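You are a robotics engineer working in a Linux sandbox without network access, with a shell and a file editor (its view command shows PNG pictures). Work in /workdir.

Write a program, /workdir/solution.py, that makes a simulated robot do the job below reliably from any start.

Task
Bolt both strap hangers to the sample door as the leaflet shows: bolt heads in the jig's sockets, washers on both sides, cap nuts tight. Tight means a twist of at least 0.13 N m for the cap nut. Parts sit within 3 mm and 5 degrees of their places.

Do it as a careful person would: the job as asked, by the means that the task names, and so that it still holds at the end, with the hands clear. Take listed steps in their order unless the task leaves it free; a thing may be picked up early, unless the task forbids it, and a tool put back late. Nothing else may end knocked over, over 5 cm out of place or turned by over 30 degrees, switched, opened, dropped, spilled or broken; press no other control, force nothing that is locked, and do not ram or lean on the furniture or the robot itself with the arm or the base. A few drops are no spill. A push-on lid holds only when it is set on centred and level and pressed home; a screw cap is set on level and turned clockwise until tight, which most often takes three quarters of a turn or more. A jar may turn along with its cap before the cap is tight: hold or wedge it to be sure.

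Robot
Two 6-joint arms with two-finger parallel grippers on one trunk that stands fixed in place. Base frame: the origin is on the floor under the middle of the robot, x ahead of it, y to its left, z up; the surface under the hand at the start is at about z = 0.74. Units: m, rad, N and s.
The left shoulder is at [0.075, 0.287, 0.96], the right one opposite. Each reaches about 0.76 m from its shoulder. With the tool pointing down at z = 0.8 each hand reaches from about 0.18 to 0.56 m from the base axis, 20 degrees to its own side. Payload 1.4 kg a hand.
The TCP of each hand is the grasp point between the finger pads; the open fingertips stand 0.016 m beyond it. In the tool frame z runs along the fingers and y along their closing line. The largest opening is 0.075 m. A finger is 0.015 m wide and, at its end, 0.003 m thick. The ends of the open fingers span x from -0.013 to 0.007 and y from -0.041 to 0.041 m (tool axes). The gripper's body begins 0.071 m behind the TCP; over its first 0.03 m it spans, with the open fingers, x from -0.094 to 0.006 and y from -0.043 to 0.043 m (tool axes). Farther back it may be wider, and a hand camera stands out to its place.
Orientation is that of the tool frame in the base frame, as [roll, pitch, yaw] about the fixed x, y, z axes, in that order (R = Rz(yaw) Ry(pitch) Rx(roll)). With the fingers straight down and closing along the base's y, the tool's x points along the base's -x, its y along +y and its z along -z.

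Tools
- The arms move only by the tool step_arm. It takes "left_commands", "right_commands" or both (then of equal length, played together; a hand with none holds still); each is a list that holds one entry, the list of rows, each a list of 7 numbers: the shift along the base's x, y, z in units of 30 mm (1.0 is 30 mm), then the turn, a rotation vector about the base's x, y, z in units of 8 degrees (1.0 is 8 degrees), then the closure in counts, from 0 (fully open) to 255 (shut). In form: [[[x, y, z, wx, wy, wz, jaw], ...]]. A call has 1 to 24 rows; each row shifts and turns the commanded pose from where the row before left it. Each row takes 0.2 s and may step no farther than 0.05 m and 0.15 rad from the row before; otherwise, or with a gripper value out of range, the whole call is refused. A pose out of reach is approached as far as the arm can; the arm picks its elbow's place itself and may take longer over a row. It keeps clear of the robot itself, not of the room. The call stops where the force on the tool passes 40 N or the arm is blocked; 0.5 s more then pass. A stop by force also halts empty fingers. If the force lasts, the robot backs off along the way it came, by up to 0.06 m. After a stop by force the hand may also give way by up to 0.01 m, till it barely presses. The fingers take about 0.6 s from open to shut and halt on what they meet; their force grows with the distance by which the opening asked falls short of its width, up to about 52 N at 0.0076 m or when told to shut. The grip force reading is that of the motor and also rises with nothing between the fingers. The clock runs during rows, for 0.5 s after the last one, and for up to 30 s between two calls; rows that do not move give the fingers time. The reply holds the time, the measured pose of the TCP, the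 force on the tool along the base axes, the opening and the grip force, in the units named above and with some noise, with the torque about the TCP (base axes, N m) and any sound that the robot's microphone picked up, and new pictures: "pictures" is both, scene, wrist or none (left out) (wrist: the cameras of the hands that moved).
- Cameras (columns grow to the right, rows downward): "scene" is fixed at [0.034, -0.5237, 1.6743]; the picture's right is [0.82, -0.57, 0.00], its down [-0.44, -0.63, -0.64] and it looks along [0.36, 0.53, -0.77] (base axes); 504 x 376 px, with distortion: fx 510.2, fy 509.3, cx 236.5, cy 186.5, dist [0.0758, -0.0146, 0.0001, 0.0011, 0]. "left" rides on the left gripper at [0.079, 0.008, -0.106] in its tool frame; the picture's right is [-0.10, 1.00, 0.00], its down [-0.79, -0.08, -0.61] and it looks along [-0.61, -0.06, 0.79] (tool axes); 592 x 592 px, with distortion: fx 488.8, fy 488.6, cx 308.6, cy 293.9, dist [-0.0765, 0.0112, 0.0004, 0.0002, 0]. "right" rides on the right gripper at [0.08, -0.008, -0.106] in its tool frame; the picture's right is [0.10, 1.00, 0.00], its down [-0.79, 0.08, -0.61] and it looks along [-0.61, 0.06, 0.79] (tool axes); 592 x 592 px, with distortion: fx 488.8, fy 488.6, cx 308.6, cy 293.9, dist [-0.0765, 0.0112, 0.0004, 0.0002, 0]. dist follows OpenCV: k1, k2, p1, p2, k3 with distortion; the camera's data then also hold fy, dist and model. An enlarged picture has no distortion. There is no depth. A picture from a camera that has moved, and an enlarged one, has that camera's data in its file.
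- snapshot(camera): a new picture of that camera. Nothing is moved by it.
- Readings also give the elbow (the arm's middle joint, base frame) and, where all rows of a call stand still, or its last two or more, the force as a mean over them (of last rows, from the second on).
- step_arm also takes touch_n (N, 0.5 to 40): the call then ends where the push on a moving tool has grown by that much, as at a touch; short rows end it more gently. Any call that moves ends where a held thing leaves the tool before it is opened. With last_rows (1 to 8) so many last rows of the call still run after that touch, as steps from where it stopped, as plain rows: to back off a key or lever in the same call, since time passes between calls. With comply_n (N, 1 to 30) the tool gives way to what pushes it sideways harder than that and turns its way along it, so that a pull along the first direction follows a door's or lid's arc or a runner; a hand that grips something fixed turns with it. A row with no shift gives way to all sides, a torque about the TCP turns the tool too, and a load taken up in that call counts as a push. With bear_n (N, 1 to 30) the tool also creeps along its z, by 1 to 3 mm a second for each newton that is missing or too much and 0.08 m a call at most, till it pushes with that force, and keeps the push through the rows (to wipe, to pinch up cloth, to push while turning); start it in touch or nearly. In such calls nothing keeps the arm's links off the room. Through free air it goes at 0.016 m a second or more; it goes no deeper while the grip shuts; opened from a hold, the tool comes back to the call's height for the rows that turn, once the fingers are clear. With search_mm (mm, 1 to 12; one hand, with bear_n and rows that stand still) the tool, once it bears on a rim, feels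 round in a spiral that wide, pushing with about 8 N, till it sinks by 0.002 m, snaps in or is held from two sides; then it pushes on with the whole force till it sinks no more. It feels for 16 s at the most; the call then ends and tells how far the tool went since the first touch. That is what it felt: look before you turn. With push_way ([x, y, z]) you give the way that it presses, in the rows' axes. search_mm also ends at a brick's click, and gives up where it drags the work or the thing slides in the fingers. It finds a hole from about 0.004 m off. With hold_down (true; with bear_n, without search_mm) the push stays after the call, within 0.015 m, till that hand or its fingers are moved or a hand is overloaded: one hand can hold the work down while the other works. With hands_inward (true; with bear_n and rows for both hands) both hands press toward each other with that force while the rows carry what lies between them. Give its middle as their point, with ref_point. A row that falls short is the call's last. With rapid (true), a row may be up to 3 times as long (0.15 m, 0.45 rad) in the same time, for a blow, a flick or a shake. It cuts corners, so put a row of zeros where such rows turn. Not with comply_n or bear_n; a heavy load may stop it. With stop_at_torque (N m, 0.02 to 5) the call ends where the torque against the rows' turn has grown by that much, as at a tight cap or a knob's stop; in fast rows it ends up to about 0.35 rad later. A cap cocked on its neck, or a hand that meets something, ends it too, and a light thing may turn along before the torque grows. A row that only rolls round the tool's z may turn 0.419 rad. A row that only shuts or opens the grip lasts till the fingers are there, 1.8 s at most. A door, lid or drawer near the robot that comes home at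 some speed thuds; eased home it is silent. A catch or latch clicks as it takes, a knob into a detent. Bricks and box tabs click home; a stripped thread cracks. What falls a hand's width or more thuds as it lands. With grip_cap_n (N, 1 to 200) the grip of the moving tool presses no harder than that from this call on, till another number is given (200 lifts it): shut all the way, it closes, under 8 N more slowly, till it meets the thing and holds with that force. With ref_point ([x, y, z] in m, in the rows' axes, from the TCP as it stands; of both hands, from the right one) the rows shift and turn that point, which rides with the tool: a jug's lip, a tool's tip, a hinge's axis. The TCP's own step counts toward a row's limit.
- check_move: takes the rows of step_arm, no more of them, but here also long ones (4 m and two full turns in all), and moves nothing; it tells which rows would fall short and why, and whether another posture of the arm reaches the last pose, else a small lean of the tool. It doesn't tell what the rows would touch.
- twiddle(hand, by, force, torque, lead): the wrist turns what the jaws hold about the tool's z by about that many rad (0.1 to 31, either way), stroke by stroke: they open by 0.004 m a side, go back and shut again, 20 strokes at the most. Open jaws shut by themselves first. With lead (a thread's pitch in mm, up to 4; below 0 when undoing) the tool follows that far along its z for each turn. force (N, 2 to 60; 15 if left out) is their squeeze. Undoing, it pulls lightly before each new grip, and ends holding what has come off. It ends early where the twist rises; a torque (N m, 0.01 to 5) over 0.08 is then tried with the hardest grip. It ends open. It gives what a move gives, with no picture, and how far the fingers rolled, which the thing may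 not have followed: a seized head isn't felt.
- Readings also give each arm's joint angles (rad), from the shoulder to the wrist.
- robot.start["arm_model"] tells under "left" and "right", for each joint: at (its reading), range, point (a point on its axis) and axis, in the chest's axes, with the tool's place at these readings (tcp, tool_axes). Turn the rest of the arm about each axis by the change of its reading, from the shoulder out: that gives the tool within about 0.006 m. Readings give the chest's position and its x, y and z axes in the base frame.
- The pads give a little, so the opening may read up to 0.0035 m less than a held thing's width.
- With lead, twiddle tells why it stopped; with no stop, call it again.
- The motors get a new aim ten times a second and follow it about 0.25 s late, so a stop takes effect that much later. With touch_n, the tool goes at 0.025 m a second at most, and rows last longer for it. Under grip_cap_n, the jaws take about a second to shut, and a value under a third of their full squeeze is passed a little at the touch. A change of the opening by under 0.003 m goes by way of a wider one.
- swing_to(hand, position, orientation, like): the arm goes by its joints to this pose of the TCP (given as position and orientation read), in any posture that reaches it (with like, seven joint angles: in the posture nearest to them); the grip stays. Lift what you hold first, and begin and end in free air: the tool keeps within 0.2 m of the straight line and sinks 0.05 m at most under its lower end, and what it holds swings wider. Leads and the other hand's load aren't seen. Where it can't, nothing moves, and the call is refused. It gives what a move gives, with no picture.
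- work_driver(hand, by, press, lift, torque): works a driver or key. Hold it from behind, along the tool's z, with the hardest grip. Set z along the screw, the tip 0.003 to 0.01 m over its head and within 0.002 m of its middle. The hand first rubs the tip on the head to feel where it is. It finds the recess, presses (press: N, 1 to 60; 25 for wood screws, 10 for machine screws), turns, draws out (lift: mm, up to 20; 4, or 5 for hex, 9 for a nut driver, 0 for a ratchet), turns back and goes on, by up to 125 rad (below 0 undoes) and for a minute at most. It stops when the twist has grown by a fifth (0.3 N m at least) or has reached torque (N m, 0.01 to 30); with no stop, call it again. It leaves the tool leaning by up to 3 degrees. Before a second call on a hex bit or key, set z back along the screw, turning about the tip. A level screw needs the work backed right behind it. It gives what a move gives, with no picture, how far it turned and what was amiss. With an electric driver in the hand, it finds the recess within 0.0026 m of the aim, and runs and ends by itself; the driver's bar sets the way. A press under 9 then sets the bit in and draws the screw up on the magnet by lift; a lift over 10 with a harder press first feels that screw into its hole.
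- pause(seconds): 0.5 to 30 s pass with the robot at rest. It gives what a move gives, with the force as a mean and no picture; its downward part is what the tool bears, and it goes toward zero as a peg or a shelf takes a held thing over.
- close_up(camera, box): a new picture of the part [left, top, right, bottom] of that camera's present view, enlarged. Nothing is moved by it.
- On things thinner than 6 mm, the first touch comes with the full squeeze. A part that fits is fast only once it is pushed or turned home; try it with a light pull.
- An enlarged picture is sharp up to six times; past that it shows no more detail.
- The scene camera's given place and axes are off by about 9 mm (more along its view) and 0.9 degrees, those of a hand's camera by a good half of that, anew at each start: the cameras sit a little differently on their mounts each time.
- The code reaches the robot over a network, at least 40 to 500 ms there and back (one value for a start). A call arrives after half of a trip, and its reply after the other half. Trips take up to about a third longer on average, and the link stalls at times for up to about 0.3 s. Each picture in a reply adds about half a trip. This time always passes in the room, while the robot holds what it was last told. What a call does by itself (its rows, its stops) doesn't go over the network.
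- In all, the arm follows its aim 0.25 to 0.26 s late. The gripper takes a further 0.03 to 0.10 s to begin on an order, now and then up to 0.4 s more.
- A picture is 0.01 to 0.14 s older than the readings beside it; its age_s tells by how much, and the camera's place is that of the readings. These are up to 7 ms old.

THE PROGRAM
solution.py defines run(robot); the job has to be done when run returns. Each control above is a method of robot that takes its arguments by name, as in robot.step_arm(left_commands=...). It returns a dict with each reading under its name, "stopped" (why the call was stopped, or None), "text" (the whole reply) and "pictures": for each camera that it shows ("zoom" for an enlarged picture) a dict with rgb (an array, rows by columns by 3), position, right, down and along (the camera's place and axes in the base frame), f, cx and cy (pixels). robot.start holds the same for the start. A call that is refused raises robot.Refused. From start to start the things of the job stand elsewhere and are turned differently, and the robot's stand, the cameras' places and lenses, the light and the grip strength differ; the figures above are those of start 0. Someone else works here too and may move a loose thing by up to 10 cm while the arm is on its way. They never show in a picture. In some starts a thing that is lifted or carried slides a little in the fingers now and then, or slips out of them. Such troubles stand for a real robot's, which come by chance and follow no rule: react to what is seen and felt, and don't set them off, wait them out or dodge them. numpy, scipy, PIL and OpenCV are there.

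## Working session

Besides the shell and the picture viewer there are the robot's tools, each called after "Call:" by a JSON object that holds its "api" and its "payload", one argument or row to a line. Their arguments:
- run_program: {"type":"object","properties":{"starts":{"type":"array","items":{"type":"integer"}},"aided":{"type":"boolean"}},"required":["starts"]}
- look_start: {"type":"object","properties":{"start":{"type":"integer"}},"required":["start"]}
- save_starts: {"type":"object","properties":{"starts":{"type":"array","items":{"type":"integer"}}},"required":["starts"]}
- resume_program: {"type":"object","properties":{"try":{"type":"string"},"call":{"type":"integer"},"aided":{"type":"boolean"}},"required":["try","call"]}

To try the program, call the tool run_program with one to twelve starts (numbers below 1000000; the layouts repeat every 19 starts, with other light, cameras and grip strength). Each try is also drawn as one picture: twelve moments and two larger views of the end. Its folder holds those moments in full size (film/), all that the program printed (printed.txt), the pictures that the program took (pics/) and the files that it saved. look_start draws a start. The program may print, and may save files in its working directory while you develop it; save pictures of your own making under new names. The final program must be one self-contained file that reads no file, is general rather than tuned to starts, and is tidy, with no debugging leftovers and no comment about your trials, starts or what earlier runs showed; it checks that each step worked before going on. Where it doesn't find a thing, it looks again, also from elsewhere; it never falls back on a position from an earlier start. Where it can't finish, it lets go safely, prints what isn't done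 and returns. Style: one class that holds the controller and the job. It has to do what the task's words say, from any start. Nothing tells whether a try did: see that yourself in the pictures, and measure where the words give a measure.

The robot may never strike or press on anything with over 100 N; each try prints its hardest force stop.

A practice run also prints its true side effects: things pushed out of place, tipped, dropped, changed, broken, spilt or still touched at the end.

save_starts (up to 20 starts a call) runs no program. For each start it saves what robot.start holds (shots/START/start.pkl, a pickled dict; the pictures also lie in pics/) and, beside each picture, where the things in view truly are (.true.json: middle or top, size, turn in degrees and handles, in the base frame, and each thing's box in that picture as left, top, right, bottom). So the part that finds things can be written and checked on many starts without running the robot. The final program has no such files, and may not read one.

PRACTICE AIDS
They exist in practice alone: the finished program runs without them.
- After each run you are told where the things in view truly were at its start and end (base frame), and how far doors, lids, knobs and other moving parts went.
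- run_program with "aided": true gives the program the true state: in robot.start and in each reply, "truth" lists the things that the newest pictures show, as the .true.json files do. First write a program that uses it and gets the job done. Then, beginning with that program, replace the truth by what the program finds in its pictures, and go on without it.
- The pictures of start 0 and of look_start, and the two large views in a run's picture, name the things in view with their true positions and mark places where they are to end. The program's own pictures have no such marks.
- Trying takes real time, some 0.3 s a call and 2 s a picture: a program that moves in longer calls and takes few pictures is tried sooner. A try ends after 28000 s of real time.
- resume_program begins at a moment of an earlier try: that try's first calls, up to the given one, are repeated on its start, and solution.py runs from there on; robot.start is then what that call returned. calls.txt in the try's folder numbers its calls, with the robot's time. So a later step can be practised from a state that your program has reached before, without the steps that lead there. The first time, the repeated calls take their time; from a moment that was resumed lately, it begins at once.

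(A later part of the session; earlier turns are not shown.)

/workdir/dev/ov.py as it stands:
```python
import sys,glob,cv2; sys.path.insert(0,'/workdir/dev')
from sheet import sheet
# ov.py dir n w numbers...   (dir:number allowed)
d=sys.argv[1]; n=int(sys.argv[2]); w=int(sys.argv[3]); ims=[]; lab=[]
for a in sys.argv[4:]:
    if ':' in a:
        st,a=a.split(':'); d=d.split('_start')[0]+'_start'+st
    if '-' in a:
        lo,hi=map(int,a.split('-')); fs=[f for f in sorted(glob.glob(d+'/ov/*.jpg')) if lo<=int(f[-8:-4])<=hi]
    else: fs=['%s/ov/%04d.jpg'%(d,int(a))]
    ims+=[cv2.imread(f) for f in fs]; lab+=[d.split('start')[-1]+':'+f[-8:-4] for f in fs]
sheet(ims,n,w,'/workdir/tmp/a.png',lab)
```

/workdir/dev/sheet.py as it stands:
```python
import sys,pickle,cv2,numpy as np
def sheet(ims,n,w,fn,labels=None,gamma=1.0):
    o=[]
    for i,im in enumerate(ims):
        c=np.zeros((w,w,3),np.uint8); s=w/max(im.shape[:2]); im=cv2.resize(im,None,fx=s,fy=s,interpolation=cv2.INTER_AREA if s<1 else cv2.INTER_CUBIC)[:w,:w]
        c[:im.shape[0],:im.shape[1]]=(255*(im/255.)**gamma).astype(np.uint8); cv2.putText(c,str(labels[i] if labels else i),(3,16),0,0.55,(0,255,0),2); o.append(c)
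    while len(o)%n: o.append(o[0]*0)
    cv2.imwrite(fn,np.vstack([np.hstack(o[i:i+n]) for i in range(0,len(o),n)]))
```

```bash
cd /workdir && awk '$1>=404 && $1<=524' runs/017_start41/log.txt | grep -v pulse | sed 's/np.float64//g; s/np.True_/T/g; s/np.False_/F/g; s/  */ /g' | cut -c1-150 | awk '$1<420 || $1>476'
```

```text
404 695s room 3.6599321949992714 [-0.12 -0.13 4.02 0.14 0.14 -0.13]
404 695s pic 404 left f1118 finger:0.82 table:0.78 hanger:0.63
405 698s set_jaws [ 0.8 0.7 1.6 2.4 -2.7 -1.2] gap 31.5 grip 56.0
406 701s set_jaws [-0.4 -0.1 2.2 -5.7 4.9 0.1] gap 45.8 grip 0.0
407 703s move right 6 miss mrad [-1.05 -3.97 2.79 3.02 -0.41 -0.54] mm [-0.53 -0.95 0.99]
408 703s pic 408 right f489 finger:0.70 table:0.87 hanger:0.63[-0.2,0.3,-0.1]
409 703s RESULT hanger [(27.96553218792058), T] [-0.76 -0.47 0.36 0.03 -0.23 -0.19]
409 703s FETCH [767.98 357.93 761.93] 7 8 -5.0 1.1395213502964052
409 703s pic 409 left f1123 finger:0.81 table:0.80 hanger:0.66[-0.8,0.1,-0.,]
410 711s move right 21 miss mrad [-4.03 -8.06 10.66 -2.11 1.38 -3.01] mm [-2.53 -0.66 -0.66]
412 719s move left 35 miss mrad [ 2.35 0.75 9.36 -17.22 4.91 3.56] mm [-1.68 0.34 -0.26]
413 719s SETBACK a hanger is not where it was
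413 719s pic 413 left f489 finger:0.78 table:0.00(no) hanger:0.26(no)
414 722s set_jaws [ 0.1 -0.1 0.5 0.9 -0.9 -0.4] gap 40.0 grip 0.1
415 725s move left 13 miss mrad [-0.68 2.21 9.63 -3.91 1.47 3.41] mm [-2.38 -1.26 -4.28]
416 725s swing left [-3.58 -1.41 -7.77 0.6 15.85 -3.04] None
417 728s set_jaws [ 0. 0.4 -0.7 -1.4 1.3 0. ] gap 62.0 grip 0.1
418 728s swing right [-0.43 0.15 -0.73 -0.47 3.41 0.27] None
419 734s move left 23 miss mrad [ 1.09 -1.81 -1.69 1.6 1.02 0.46] mm [-0.16 0.3 1.14]
477 840s lower [ 0.2 1.4 -3.8 2.8 0. 0.1] gap 31.5 grip 56.1
477 840s lower 6.6 got 1.3
478 840s pic 478 left f489 finger:0.85 table:0.82 hanger:0.69[-0.,,0.1,-0.1]
479 840s room 4.094609200151478 [ 0.92 -0.55 5.38 -0.23 0.55 -0.06]
479 840s pic 479 right f1088 finger:0.84 table:0.78 hanger:0.64
480 843s set_jaws [-1.2 1.9 0.2 3. 0.1 0.1] gap 31.5 grip 56.0
481 845s set_jaws [-0.9 -0. -0.2 -3.4 5.7 -0.2] gap 46.1 grip 0.1
482 847s move left 6 miss mrad [-0.14 -2.76 3.68 -3.32 1.48 0.14] mm [-0. -0.33 0.56]
483 847s pic 483 left f489 finger:0.84 table:0.79 hanger:0.70[-0.8,0.3,0.,]
484 847s RESULT hanger [(34.562649274537485), T] [-0.65 -0.92 0.33 -0. -0.21 0. ]
484 847s CHECKPOINT step3
484 847s PICK right washer [ 547.89 -238.28 760.96] 7 33
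484 847s pic 484 right f1092 finger:0.83 table:0.82 hanger:0.70[,0.6,-0.1,-0.4]
485 854s move left 19 miss mrad [-0.83 0.77 0.97 -1.61 0.54 0.94] mm [ 0.2 -0.19 -0.43]
486 858s move right 18 miss mrad [ 1.71 0.78 5.62 -0.63 -1.99 -3.53] mm [-2.1 0.77 -2.03]
487 858s pic 487 right f630 finger:0.87 table:0.86 washer:0.81[-0.,,0.1,0.3]
488 860s move right 5 miss mrad [-0.88 6.13 1.34 -0.59 -1.66 1.38] mm [-1.45 -0.26 -3.21]
489 860s trim 0 [ 0.8 0.8 2.1 -0. -0.2 0.2] -> [ 0.8 0.8 2.1 -0. -0.2 0.2]
489 860s pic 489 right f1094 finger:0.87 table:0.86 washer:0.79[-0.,-0.1,-0.1]
490 863s lower [-0.5 14.3 -0.7 0.7 -1. 0.4] gap 41.0 grip 0.1
490 863s lower 4.9 got 6.6
490 863s trim 0 [ 0.3 0.8 1.7 -0. -0.2 0.2] -> [ 0.3 0.8 1.7 -0. -0.2 0.2]
491 865s set_jaws [-0.1 -0.1 0. 0.1 -0. -0.1] gap 23.8 grip 30.0
492 865s pic 492 right f1101 finger:0.80 table:0.85 washer:0.79[-0.7,0.3,0.7]
493 868s move right 8 miss mrad [ 0.28 3.51 -4.27 8.21 -0.08 -0.33] mm [-0.86 0.04 -1.1 ]
494 868s in hand [ 2.24 -0.21 14.07] tilt 0.7
494 868s pic 494 right f1107 finger:0.82 table:0.82 washer:0.90[,0.5,-0.1,-0.3]
495 873s move right 15 miss mrad [ 1.41 2. -3.48 3.13 -1.68 3.34] mm [-0.57 1.12 -0.22]
496 877s move left 17 miss mrad [-1.84 1.2 -5.2 5.42 2.26 1.53] mm [-0.12 -1.18 0.81]
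497 877s pic 497 left f489 finger:0.86 table:0.69
498 877s pic 498 right f489 finger:0.71 table:0.72 washer:0.84[,0.1,-0.,,0.,]
499 877s pic 499 left f2100 finger:0.00(no) table:0.74 washer:0.65
500 882s move right 6 miss mrad [ 0.43 10.71 -12.39 6.2 -2.12 1.82] mm [ 0.18 0.84 -2.42]
501 882s pic 501 right f1096 finger:0.57 table:0.63 washer:0.71[,0.1,-0.,-0.,]
502 882s pic 502 left f2182 finger:0.00(no) table:0.72 washer:0.64
507 889s trim 5 [-0. 0.2 2.5 0.4 -0.1 0.3] -> [ 0.3 0.1 1.4 0.7 -0. -0.4]
508 889s pic 508 right f1096 finger:0.61 table:0.63 washer:0.71[,0.,-0.,-0.]
509 889s pic 509 left f2183 finger:0.00(no) table:0.72 washer:0.66
513 896s trim 4 [-0.2 0.7 1.7 0.9 0.1 -0.2] -> [ 0.7 0.2 1.3 0.7 -0.2 0.2]
514 896s pic 514 right f1097 finger:0.61 table:0.63 washer:0.72[,0.,-0.,-0.]
515 896s trim 0 [ 0.5 0.6 1.4 0.8 -0.1 0.3] -> [ 0.5 0.6 1.4 0.8 -0.1 0.3]
515 896s pic 515 left f2180 finger:0.00(no) table:0.72 washer:0.66
516 900s lower [-0.7 17.2 -2. -3.4 -1.9 0.2] gap 23.8 grip 29.3
516 900s lower 7.6 got 8.6
517 900s pic 517 right f1097 finger:0.57 table:0.62 washer:0.44(no) washer:0.44[,0.,-0.,0.] washer:0.44[-0.1,-0.1,0.,] washer:0.23(no)
518 900s sunk [-0.34 -0.23 -5.12 -0.88 0.19 -0.36]
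518 900s pic 518 left f2202 finger:0.00(no) table:0.72 washer:0.60
519 904s set_jaws [-0.2 -0.5 0.2 0.7 -1.2 0.4] gap 38.8 grip 0.2
520 906s move right 6 miss mrad [ 1.6 13.28 -25.59 18.83 1.7 -0.23] mm [ 0.42 0.91 -0.53]
521 906s pic 521 right f966 finger:0.87 table:0.67 washer:0.26(no)
522 906s RESULT washer [0.0, False] [ 0.02 0.1 0.03 -0.2 0.11 0.01]
522 906s SETBACK a washer does not show in its place
522 906s pic 522 left f2221 finger:0.00(no) table:0.72 washer:0.40(no)
523 909s set_jaws [-0. -0.6 1.3 -1. 1.5 -0.1] gap 75.0 grip 0.0
524 909s swing left [-1.6 0.09 -2.13 0.13 6.57 -0.26] None
```

```bash
cd /workdir && python dev/ov.py runs/017_start41 3 520 404 408 409 479 484 497 499 518 522
```

```text
(no output)
```

View /workdir/tmp/a.png

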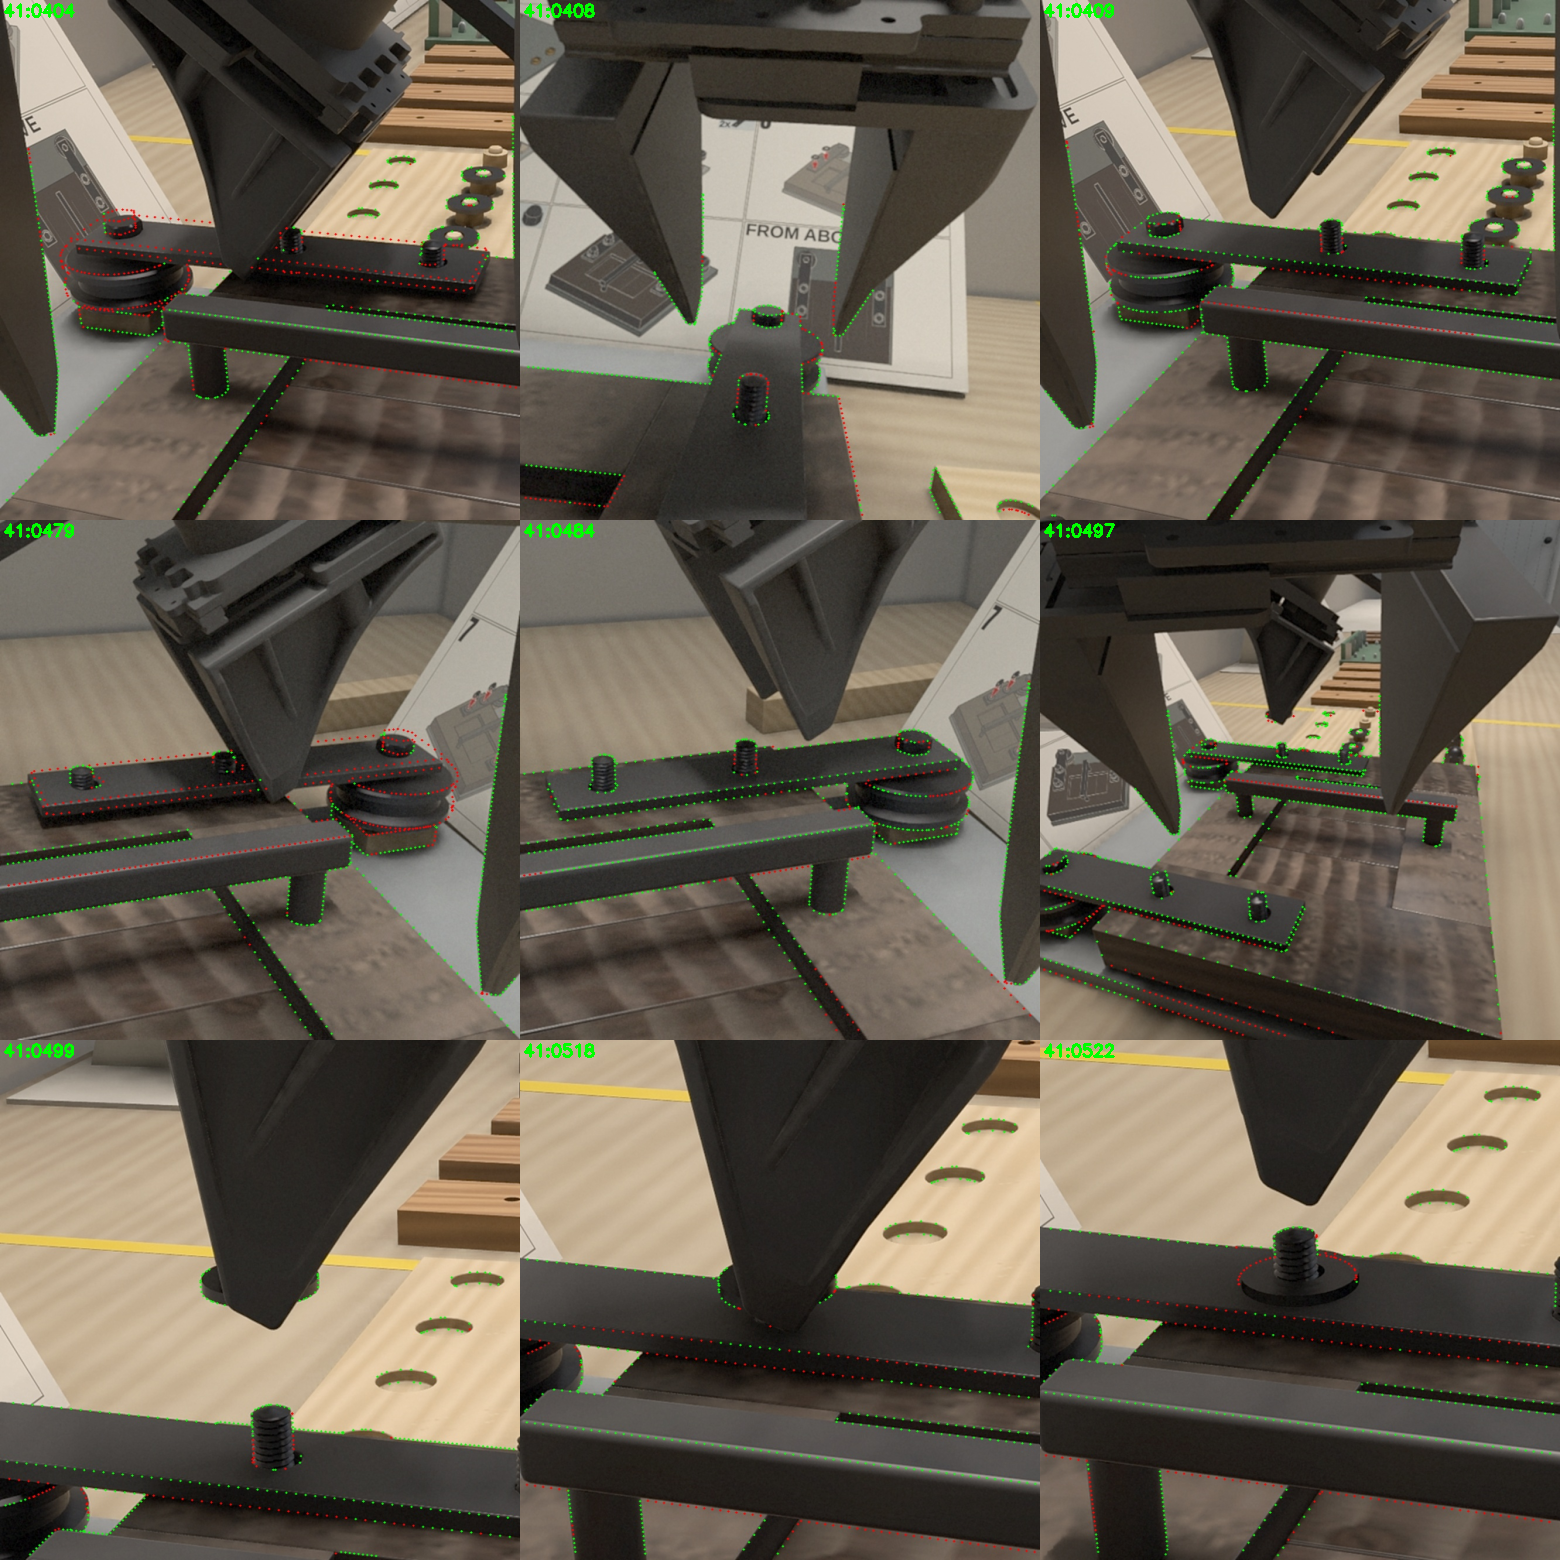

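```bash
cd /workdir && awk '$1>=728 && $1<=775' runs/017_start41/log.txt | sed 's/np.float64//g; s/np.True_/T/g; s/np.False_/F/g; s/  */ /g' | cut -c1-130; echo ...; awk '$1>=1030 && $1<=1057' runs/017_start41/log.txt | grep -v move | sed 's/np.float64//g; s/np.True_/T/g; s/np.False_/F/g; s/  */ /g' | cut -c1-150
```

```text
728 1304s in hand [ 8.3 -0.06 19.1 ] tilt 0.2
728 1304s pic 728 right f1092 finger:0.84 table:0.78 nut:0.90[,0.,,0.1,-0.,]
729 1310s move right 21 miss mrad [ -2.79 -11.79 30.44 -10.04 5.55 8.17] mm [-2.95 -3.54 -2.96]
730 1314s move left 17 miss mrad [-0.59 1.87 -6.77 3.99 3.13 2.86] mm [ 0.78 -0.88 1.05]
731 1314s pic 731 left f489 finger:0.85 table:0.70
732 1314s pic 732 right f489 finger:0.82 table:0.68 nut:0.91[-0.,-0.,0.]
733 1314s pic 733 left f2137 finger:0.00(no) table:0.73 nut:0.75
734 1318s move right 6 miss mrad [ -3.53 -6.38 19.36 -10.85 -1.76 1.67] mm [-1.11 -2.28 -1.9 ]
735 1318s pic 735 right f1088 finger:0.75 table:0.65 nut:0.79[0.,0.,0.]
736 1318s pic 736 left f2180 finger:0.00(no) table:0.73 nut:0.76
737 1321s pulse [ 0. 0. 0. -8.9 -11.1 9.6] -> [ -1.9 -1.7 10.8 -11.4 -11.2 10.5]
738 1322s pulse [ 0. -2.9 0. -7.6 0. 1.6] -> [-1.3 -0.8 4.7 -6.9 0.8 1.2]
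739 1324s pulse [ 0. -4.1 0. -5.1 0. 0. ] -> [ -0.7 -10.3 11.3 -10.3 0.1 -0.4]
740 1325s pulse [ 0. 0. 0. -5.3 0. 0. ] -> [ 0.9 -0.4 10.1 -6.5 0. -0.3]
741 1326s pulse [ 0. -2.9 0. -8.3 0. 0. ] -> [-0.5 -4.8 1.8 -7.6 0.1 0.7]
742 1327s pulse [ 0. 0. 0. -2.6 0. 0. ] -> [ 0.1 -0.5 6.1 -3.1 -0.5 -0.6]
742 1327s trim 6 [ 0.7 2.9 1.2 -0.6 0. 0.6] -> [ 1.3 0.6 1.2 -1.7 0.6 0.7]
743 1327s pic 743 right f1088 finger:0.77 table:0.60 nut:0.88[0.,0.,0.]
744 1327s pic 744 left f2174 finger:0.00(no) table:0.73 nut:0.74
745 1330s pulse [ 0. 0. 0. -3.5 -5.6 0. ] -> [ 0.4 -1.2 14.2 -12.8 -0.6 -0.8]
746 1331s pulse [ 0. -6.4 0. -4.3 -5. 0. ] -> [ -0.7 -4.5 10.7 -10.2 -0.4 0.6]
747 1332s pulse [ 0. -6.6 0. -4.5 -4.3 0. ] -> [-0.6 -2.5 4.9 -4.7 -0.4 -0.9]
748 1334s pulse [ 0. -6.2 0. -4.6 -3.8 0. ] -> [ 1.1 -2. 6.6 -6.3 0. -0.1]
749 1335s pulse [ 0. -7. 0. -6.1 0. 14.7] -> [-1.2 -3.6 8.2 -9.3 -0.3 7.5]
750 1336s pulse [ 0. -6.9 0. -4.7 0. 7.2] -> [ 0.8 -4.6 9. -8.6 1.3 2.1]
750 1336s trim 6 [ 0.5 1.3 1.4 -1.6 0.7 0.5] -> [ 1.9 1. 4.2 -2.2 1.3 0.8]
751 1336s pic 751 right f1088 finger:0.76 table:0.64 nut:0.85[-0.,0.,0.]
752 1336s pic 752 left f2180 finger:0.00(no) table:0.71 nut:0.75
753 1340s pulse [ 0. -7.2 0. -3.6 0. 14.6] -> [ -0.6 -5.2 12.2 -11.3 -0.5 8.7]
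754 1341s pulse [ 0. -7.1 0. -4.5 0. 6.1] -> [-0.5 -3. 5.6 -6.1 2.1 4. ]
755 1342s pulse [ 0. -6.4 0. -4.5 0. 6.6] -> [ 0.1 0.2 0.5 -1.1 -0.1 2.1]
756 1343s pulse [ 0. -6.8 0. -4. 0. 4.6] -> [ 0.8 -4.2 9.5 -8.8 0.7 3.5]
757 1344s pulse [ 0. -6.6 0. -4.9 0. 3.4] -> [ 0.1 0.2 0.5 -1.3 0.5 1.3]
758 1346s pulse [ 0. -6.9 0. -4.2 0. 4. ] -> [-0.8 -1.3 3.4 -2.2 0. 2.1]
758 1346s trim 6 [ 1.3 1.2 4.7 -2.2 1.4 0.8] -> [ 2.2 1. 4.8 -2.8 1.5 1.8]
759 1346s pic 759 right f1088 finger:0.80 table:0.65 nut:0.85[-0.,0.,0.]
760 1346s pic 760 left f2182 finger:0.00(no) table:0.72 nut:0.79
761 1348s pulse [ 0. -6.8 0. -3.1 -5.9 0. ] -> [ -0.3 -6.9 15. -13.1 -1.3 0.9]
762 1350s pulse [ 0. -6.2 0. -5.5 -5.5 0. ] -> [ 0.3 -5.8 13.3 -11.4 -0.1 -0.5]
763 1351s pulse [ 0. -5.9 0. -7.7 -5.1 0. ] -> [ 0.5 -5.4 12.6 -12.7 -0.1 0. ]
764 1352s pulse [ 0. -5.8 0. -8.1 -4.7 0. ] -> [-0.5 -1.6 3.3 -4. 0.1 -0.2]
765 1353s pulse [ 0. -5.6 0. -7.5 -4.5 0. ] -> [-0.7 -0.8 2.4 -2.3 0.3 -0.2]
766 1354s pulse [ 0. -5.7 0. -7.9 -5.7 0. ] -> [-0.4 -3.8 9.2 -8.5 -1.6 -1.3]
766 1354s trim 6 [ 1.2 1.7 4.6 -2.8 1.5 2. ] -> [ 2.3 2.2 4.6 -3.3 2.6 2. ]
767 1354s pic 767 right f1088 finger:0.78 table:0.64 nut:0.88[-0.,0.,0.]
768 1354s pic 768 left f2179 finger:0.00(no) table:0.69 nut:0.78
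769 1357s pulse [ 0. -5.9 0. -7.8 0. 13.8] -> [-0.1 -2.7 7. -8.6 0.5 15.6]
770 1358s pulse [ 0. -6. 0. -7.3 0. 4.1] -> [-0.4 -2.1 6.3 -8.7 -0.1 3.6]
771 1360s pulse [ 0. -6.3 0. -6.3 0. 7.1] -> [ 0.7 -1.4 3.8 -5.1 2. 5.2]
772 1361s pulse [ 0. -6.5 0. -5.6 0. 4.1] -> [ -0.6 -5.1 11.6 -10.6 -0.7 1.2]
773 1362s pulse [ 0. -6. 0. -7.5 0. 4.2] -> [ -0.2 -5.6 13.4 -13.9 0.6 1. ]
774 1363s pulse [ 0. -5.8 0. -8.2 0. 4.4] -> [ 0. -5. 13.6 -16.3 -0.9 1.4]
774 1363s trim 6 [ 2.1 1.5 4.5 -3.3 2.6 2.1] -> [ 2.4 1.2 4.6 -4.4 3.3 3.2]
775 1363s pic 775 right f1088 finger:0.81 table:0.62 nut:0.89[,0.,0.,-0.]
...
1030 2006s STROKE 28 -59.5 28.9 [-0.04, 0.01, 0.05] [-0.1, 0.7, 0.6] gap 16.7 None
1032 2013s STROKE 29 -60.0 29.9 [0.01, 0.0, 0.05] [-1.1, -0.1, 0.3] gap 16.7 None
1034 2016s pic 1034 right f808 finger:0.00(no) table:0.72 nut:0.50[,0.2,-0.1,0.1]
1035 2016s NUT 30 ((7.90716581345399), T) [0.17 0.64 1.46]
1035 2016s pic 1035 left f2083 finger:0.90 table:0.58 nut:0.79[0.1,0.2,0.,]
1036 2021s STROKE 30 -59.5 30.9 [-0.05, -0.07, 0.02] [-6.1, -2.9, 0.1] gap 16.7 None
1038 2028s STROKE 31 -60.2 31.9 [-0.03, 0.01, 0.06] [-1.0, -1.0, 0.4] gap 16.7 None
1040 2035s STROKE 32 -59.5 32.9 [-0.06, 0.04, 0.07] [3.1, 2.8, 0.8] gap 16.7 None
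1042 2043s STROKE 33 -59.6 33.9 [0.04, 0.07, 0.08] [1.9, 0.9, 0.4] gap 16.7 None
1044 2048s STROKE 34 -20.1 34.2 [0.06, 0.04, -0.06] [-1.3, -0.5, -0.2] gap 17.1 stopped in row 5 (right hand): the torque grew by the amount asked; th
1045 2050s STROKE 35 -9.1 34.4 [-0.05, 0.11, -0.12] [0.9, 0.9, 0.4] gap 17.1 stopped in row 4 (right hand): the torque grew by the amount asked; the c
1046 2052s STROKE 36 -14.9 34.6 [-0.02, 0.06, -0.36] [2.4, 2.6, -0.1] gap 19.0 stopped in row 4 (right hand): the held thing left the tool; the comman
1048 2060s STROKE 37 -76.4 35.9 [0.04, -0.02, 0.02] [0.1, 0.4, 0.6] gap 13.0 None
1048 2060s SETBACK a nut is not on its bolt
1049 2062s set_jaws [ 0.2 -2.8 2.5 -3.1 0.9 -1.3] gap 75.0 grip 0.0
1050 2062s swing left [-1.07 0.36 -1.66 -0.03 3.9 1.34] None
1051 2064s set_jaws [ -0.5 -1.8 1.9 -30.7 -5.5 -29. ] gap 28.8 grip 0.1
1053 2067s swing right [ 0.15 0.23 -1.66 -0.72 -2.64 15.2 ] None
1056 2075s PICK right nut [539.19 -40.61 784.68] 28 27
1056 2075s pic 1056 right f489 finger:0.84 table:0.76 nut:0.00(no) nut:0.78[11.4,23.,26.4] nut:0.00(no) nut:0.84(no) nut:0.82(no) nut:0.91[-0.1,-0.1,-
```

```bash
cd /workdir && for s in 38 41 42; do echo "== $s"; sed -n '/CHECKPOINT step4/,$p' runs/017_start$s/log.txt | grep -E "STROKE|NUT|RESULT|SETBACK|pulled" | sed 's/np.float64//g; s/np.True_/T/g; s/stopped in row \([0-9]*\).*/STOP \1/; s/lag.*wrench//; s/\(\.[0-9][0-9]\)[0-9]\{5,\}/\1/g' | awk '!/STROKE/ || !/gap 16/ || /STOP/' | cut -c1-120 | head -42; done
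```

```text
== 38
761 1147s pulled [  0.11  -0.47  -1.05   0.06   0.22 -59.67]
764 1151s NUT 0 ((27.74), T) [-0.22 -0.1   9.61]
778 1194s NUT 6 ((25.89), T) [-0.31 -0.21  8.01]
792 1236s NUT 12 ((25.95), T) [-0.41 -0.36  6.33]
806 1276s NUT 18 ((23.96), T) [-0.42 -0.3   4.81]
820 1317s NUT 24 ((22.29), T) [-0.4  -0.23  3.1 ]
834 1360s NUT 30 ((21.08), T) [-0.38 -0.33  1.52]
843 1392s STROKE 34 -41.1 34.5 [0.06, 0.03, -0.04] [2.3, 1.1, 0.8] gap 17.1 STOP 8
845 1398s STROKE 35 -3.9 34.6 [0.03, 0.11, 0.02] [-12.7, -3.2, -2.6] gap 17.4 STOP 4
846 1399s STROKE 36 -2.9 34.7 [0.03, 0.07, -0.12] [-9.6, -3.4, -2.1] gap 17.7 STOP 4
847 1400s STROKE 37 -2.3 34.7 [0.13, 0.11, -0.09] [-9.4, -4.0, -1.3] gap 18.0 STOP 4
848 1402s STROKE 38 -1.4 34.7 [0.15, 0.11, -0.12] [-10.5, -2.8, -2.7] gap 18.3 STOP 4
857 1409s RESULT nut ((17.26), T) [-0.1  -0.04  0.59]
892 1463s pulled [  0.06  -0.17  -0.78   0.16   0.02 -59.64]
895 1468s NUT 0 ((16.26), T) [-0.4  -0.19  9.53]
909 1512s NUT 6 ((15.55), T) [-0.22 -0.41  7.84]
923 1556s NUT 12 ((16.81), T) [-0.26 -0.59  6.28]
937 1599s NUT 18 ((15.17), T) [-0.26 -0.58  4.7 ]
951 1645s NUT 24 ((16.09), T) [-0.32 -0.71  3.1 ]
965 1690s NUT 30 ((11.56), T) [-0.38 -0.77  1.47]
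974 1722s STROKE 34 -13.7 34.2 [0.07, -0.07, -0.11] [-4.0, -1.8, 0.6] gap 16.8 STOP 4
975 1724s STROKE 35 -4.3 34.2 [0.06, -0.05, -0.03] [-0.8, 0.2, 0.5] gap 17.1 STOP 4
976 1725s STROKE 36 -7.8 34.4 [0.05, 0.08, -0.1] [-0.8, -0.3, -0.4] gap 17.4 STOP 4
977 1727s STROKE 37 -9.2 34.5 [-0.06, 0.04, -0.05] [4.2, 2.8, 1.7] gap 11.7 STOP 5
977 1727s SETBACK a nut is not on its bolt
1035 1809s pulled [ -0.11  -0.05  -0.67  -0.37   0.21 -59.85]
1038 1813s NUT 0 ((32.61), T) [0.03 0.09 9.58]
1052 1858s NUT 6 ((30.77), T) [0.21 0.13 7.76]
1066 1902s NUT 12 ((28.07), T) [0.24 0.18 5.92]
1080 1947s NUT 18 ((24.95), T) [0.23 0.11 4.22]
1094 1989s NUT 24 ((26.73), T) [ 0.17 -0.06  2.7 ]
1108 2033s NUT 30 ((24.54), T) [ 0.2  -0.07  1.11]
1117 2066s STROKE 34 -22.9 34.3 [0.0, -0.11, -0.06] [-0.4, -0.5, -0.9] gap 16.8 STOP 5
1118 2067s STROKE 35 -5.2 34.4 [0.06, 0.02, -0.17] [0.2, -0.7, -0.6] gap 16.8 STOP 4
1119 2069s STROKE 36 -10.6 34.5 [0.0, 0.05, -0.08] [3.3, -1.2, 0.7] gap 11.7 STOP 4
1119 2069s SETBACK a nut is not on its bolt
1150 2120s RESULT nut [(35.49), False] [-0.89  0.04 -0.    0.04 -0.04 -0.16]
1191 2178s pulled [ -0.22  -0.54  -0.74  -0.26   0.16 -59.77]
1194 2182s NUT 0 ((23.72), T) [-0.54 -0.25  9.41]
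1208 2226s NUT 6 ((27.09), T) [-0.7  -0.29  7.68]
1222 2268s NUT 12 ((21.96), T) [-0.97 -0.29  6.24]
1236 2312s NUT 18 ((21.13), T) [-1.09 -0.24  4.79]
== 41
798 1390s SETBACK a nut can't be lined up
836 1436s pulled [  0.65   0.69  -0.68   0.14   0.2  -59.59]
839 1442s NUT 0 ((31.22), T) [0.22 0.68 9.67]
853 1492s NUT 6 ((30.49), T) [0.39 1.16 7.75]
867 1542s NUT 12 ((30.22), T) [0.19 1.24 5.96]
881 1591s NUT 18 ((26.40), T) [0.1  1.12 4.21]
895 1641s NUT 24 ((24.53), T) [0.14 1.17 2.61]
909 1691s NUT 30 ((20.38), T) [0.12 1.19 1.04]
918 1724s STROKE 34 -6.8 33.9 [-0.01, -0.04, -0.39] [-10.9, -3.1, 0.9] gap 16.7 STOP 4
919 1726s STROKE 35 -4.1 33.9 [0.06, -0.08, -0.01] [-10.1, -4.3, 0.1] gap 16.7 STOP 5
920 1727s STROKE 36 -3.6 34.0 [0.08, -0.02, -0.09] [-7.9, -2.6, 0.5] gap 16.7 STOP 4
921 1729s STROKE 37 -6.0 34.1 [0.04, 0.01, -0.13] [-2.6, 0.0, 0.8] gap 17.2 STOP 5
922 1731s STROKE 38 -7.7 34.2 [-0.07, 0.1, -0.17] [-0.9, 0.2, -0.1] gap 17.2 STOP 4
932 1740s RESULT nut ((18.13), T) [0.36 0.81 0.37]
962 1794s pulled [  0.79   0.44  -0.64   0.29  -0.45 -59.87]
965 1800s NUT 0 ((15.05), T) [0.1  0.15 9.51]
979 1844s NUT 6 ((13.62), T) [0.15 0.31 7.78]
993 1888s NUT 12 ((12.81), T) [0.21 0.33 6.18]
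1007 1931s NUT 18 ((11.11), T) [0.24 0.41 4.58]
1021 1973s NUT 24 ((9.53), T) [0.21 0.59 2.99]
1035 2016s NUT 30 ((7.90), T) [0.17 0.64 1.46]
1044 2048s STROKE 34 -20.1 34.2 [0.06, 0.04, -0.06] [-1.3, -0.5, -0.2] gap 17.1 STOP 5
1045 2050s STROKE 35 -9.1 34.4 [-0.05, 0.11, -0.12] [0.9, 0.9, 0.4] gap 17.1 STOP 4
1046 2052s STROKE 36 -14.9 34.6 [-0.02, 0.06, -0.36] [2.4, 2.6, -0.1] gap 19.0 STOP 4
1048 2060s STROKE 37 -76.4 35.9 [0.04, -0.02, 0.02] [0.1, 0.4, 0.6] gap 13.0 None
1048 2060s SETBACK a nut is not on its bolt
1139 2208s SETBACK a nut can't be lined up
1211 2321s SETBACK a nut can't be lined up
== 42
742 1304s pulled [  0.2   -0.07  -1.06   0.34   0.35 -59.63]
745 1309s NUT 0 ((34.53), T) [-0.04  0.    9.72]
759 1354s NUT 6 ((29.96), T) [ 0.11 -0.1   8.  ]
773 1400s NUT 12 ((27.72), T) [ 0.05 -0.18  6.42]
787 1446s NUT 18 ((23.94), T) [ 0.01 -0.33  4.86]
801 1491s NUT 24 ((22.88), T) [-0.17 -0.44  3.34]
815 1537s NUT 30 ((21.23), T) [-0.13 -0.43  1.77]
824 1570s STROKE 34 -13.7 34.1 [0.08, -0.06, -0.05] [-3.9, -2.1, -0.3] gap 16.9 STOP 4
825 1571s STROKE 35 -4.1 34.1 [0.11, -0.12, -0.13] [-9.7, -3.7, -0.3] gap 16.9 STOP 4
826 1573s STROKE 36 -21.6 34.5 [0.0, 0.01, -0.13] [-3.0, -1.5, -0.4] gap 16.0 STOP 6
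827 1575s STROKE 37 -20.1 34.8 [0.03, -0.09, -0.01] [-2.3, -2.7, -1.0] gap 13.0 None
827 1575s SETBACK a nut is not on its bolt
925 1740s SETBACK a nut can't be lined up
997 1855s SETBACK a nut can't be lined up
```

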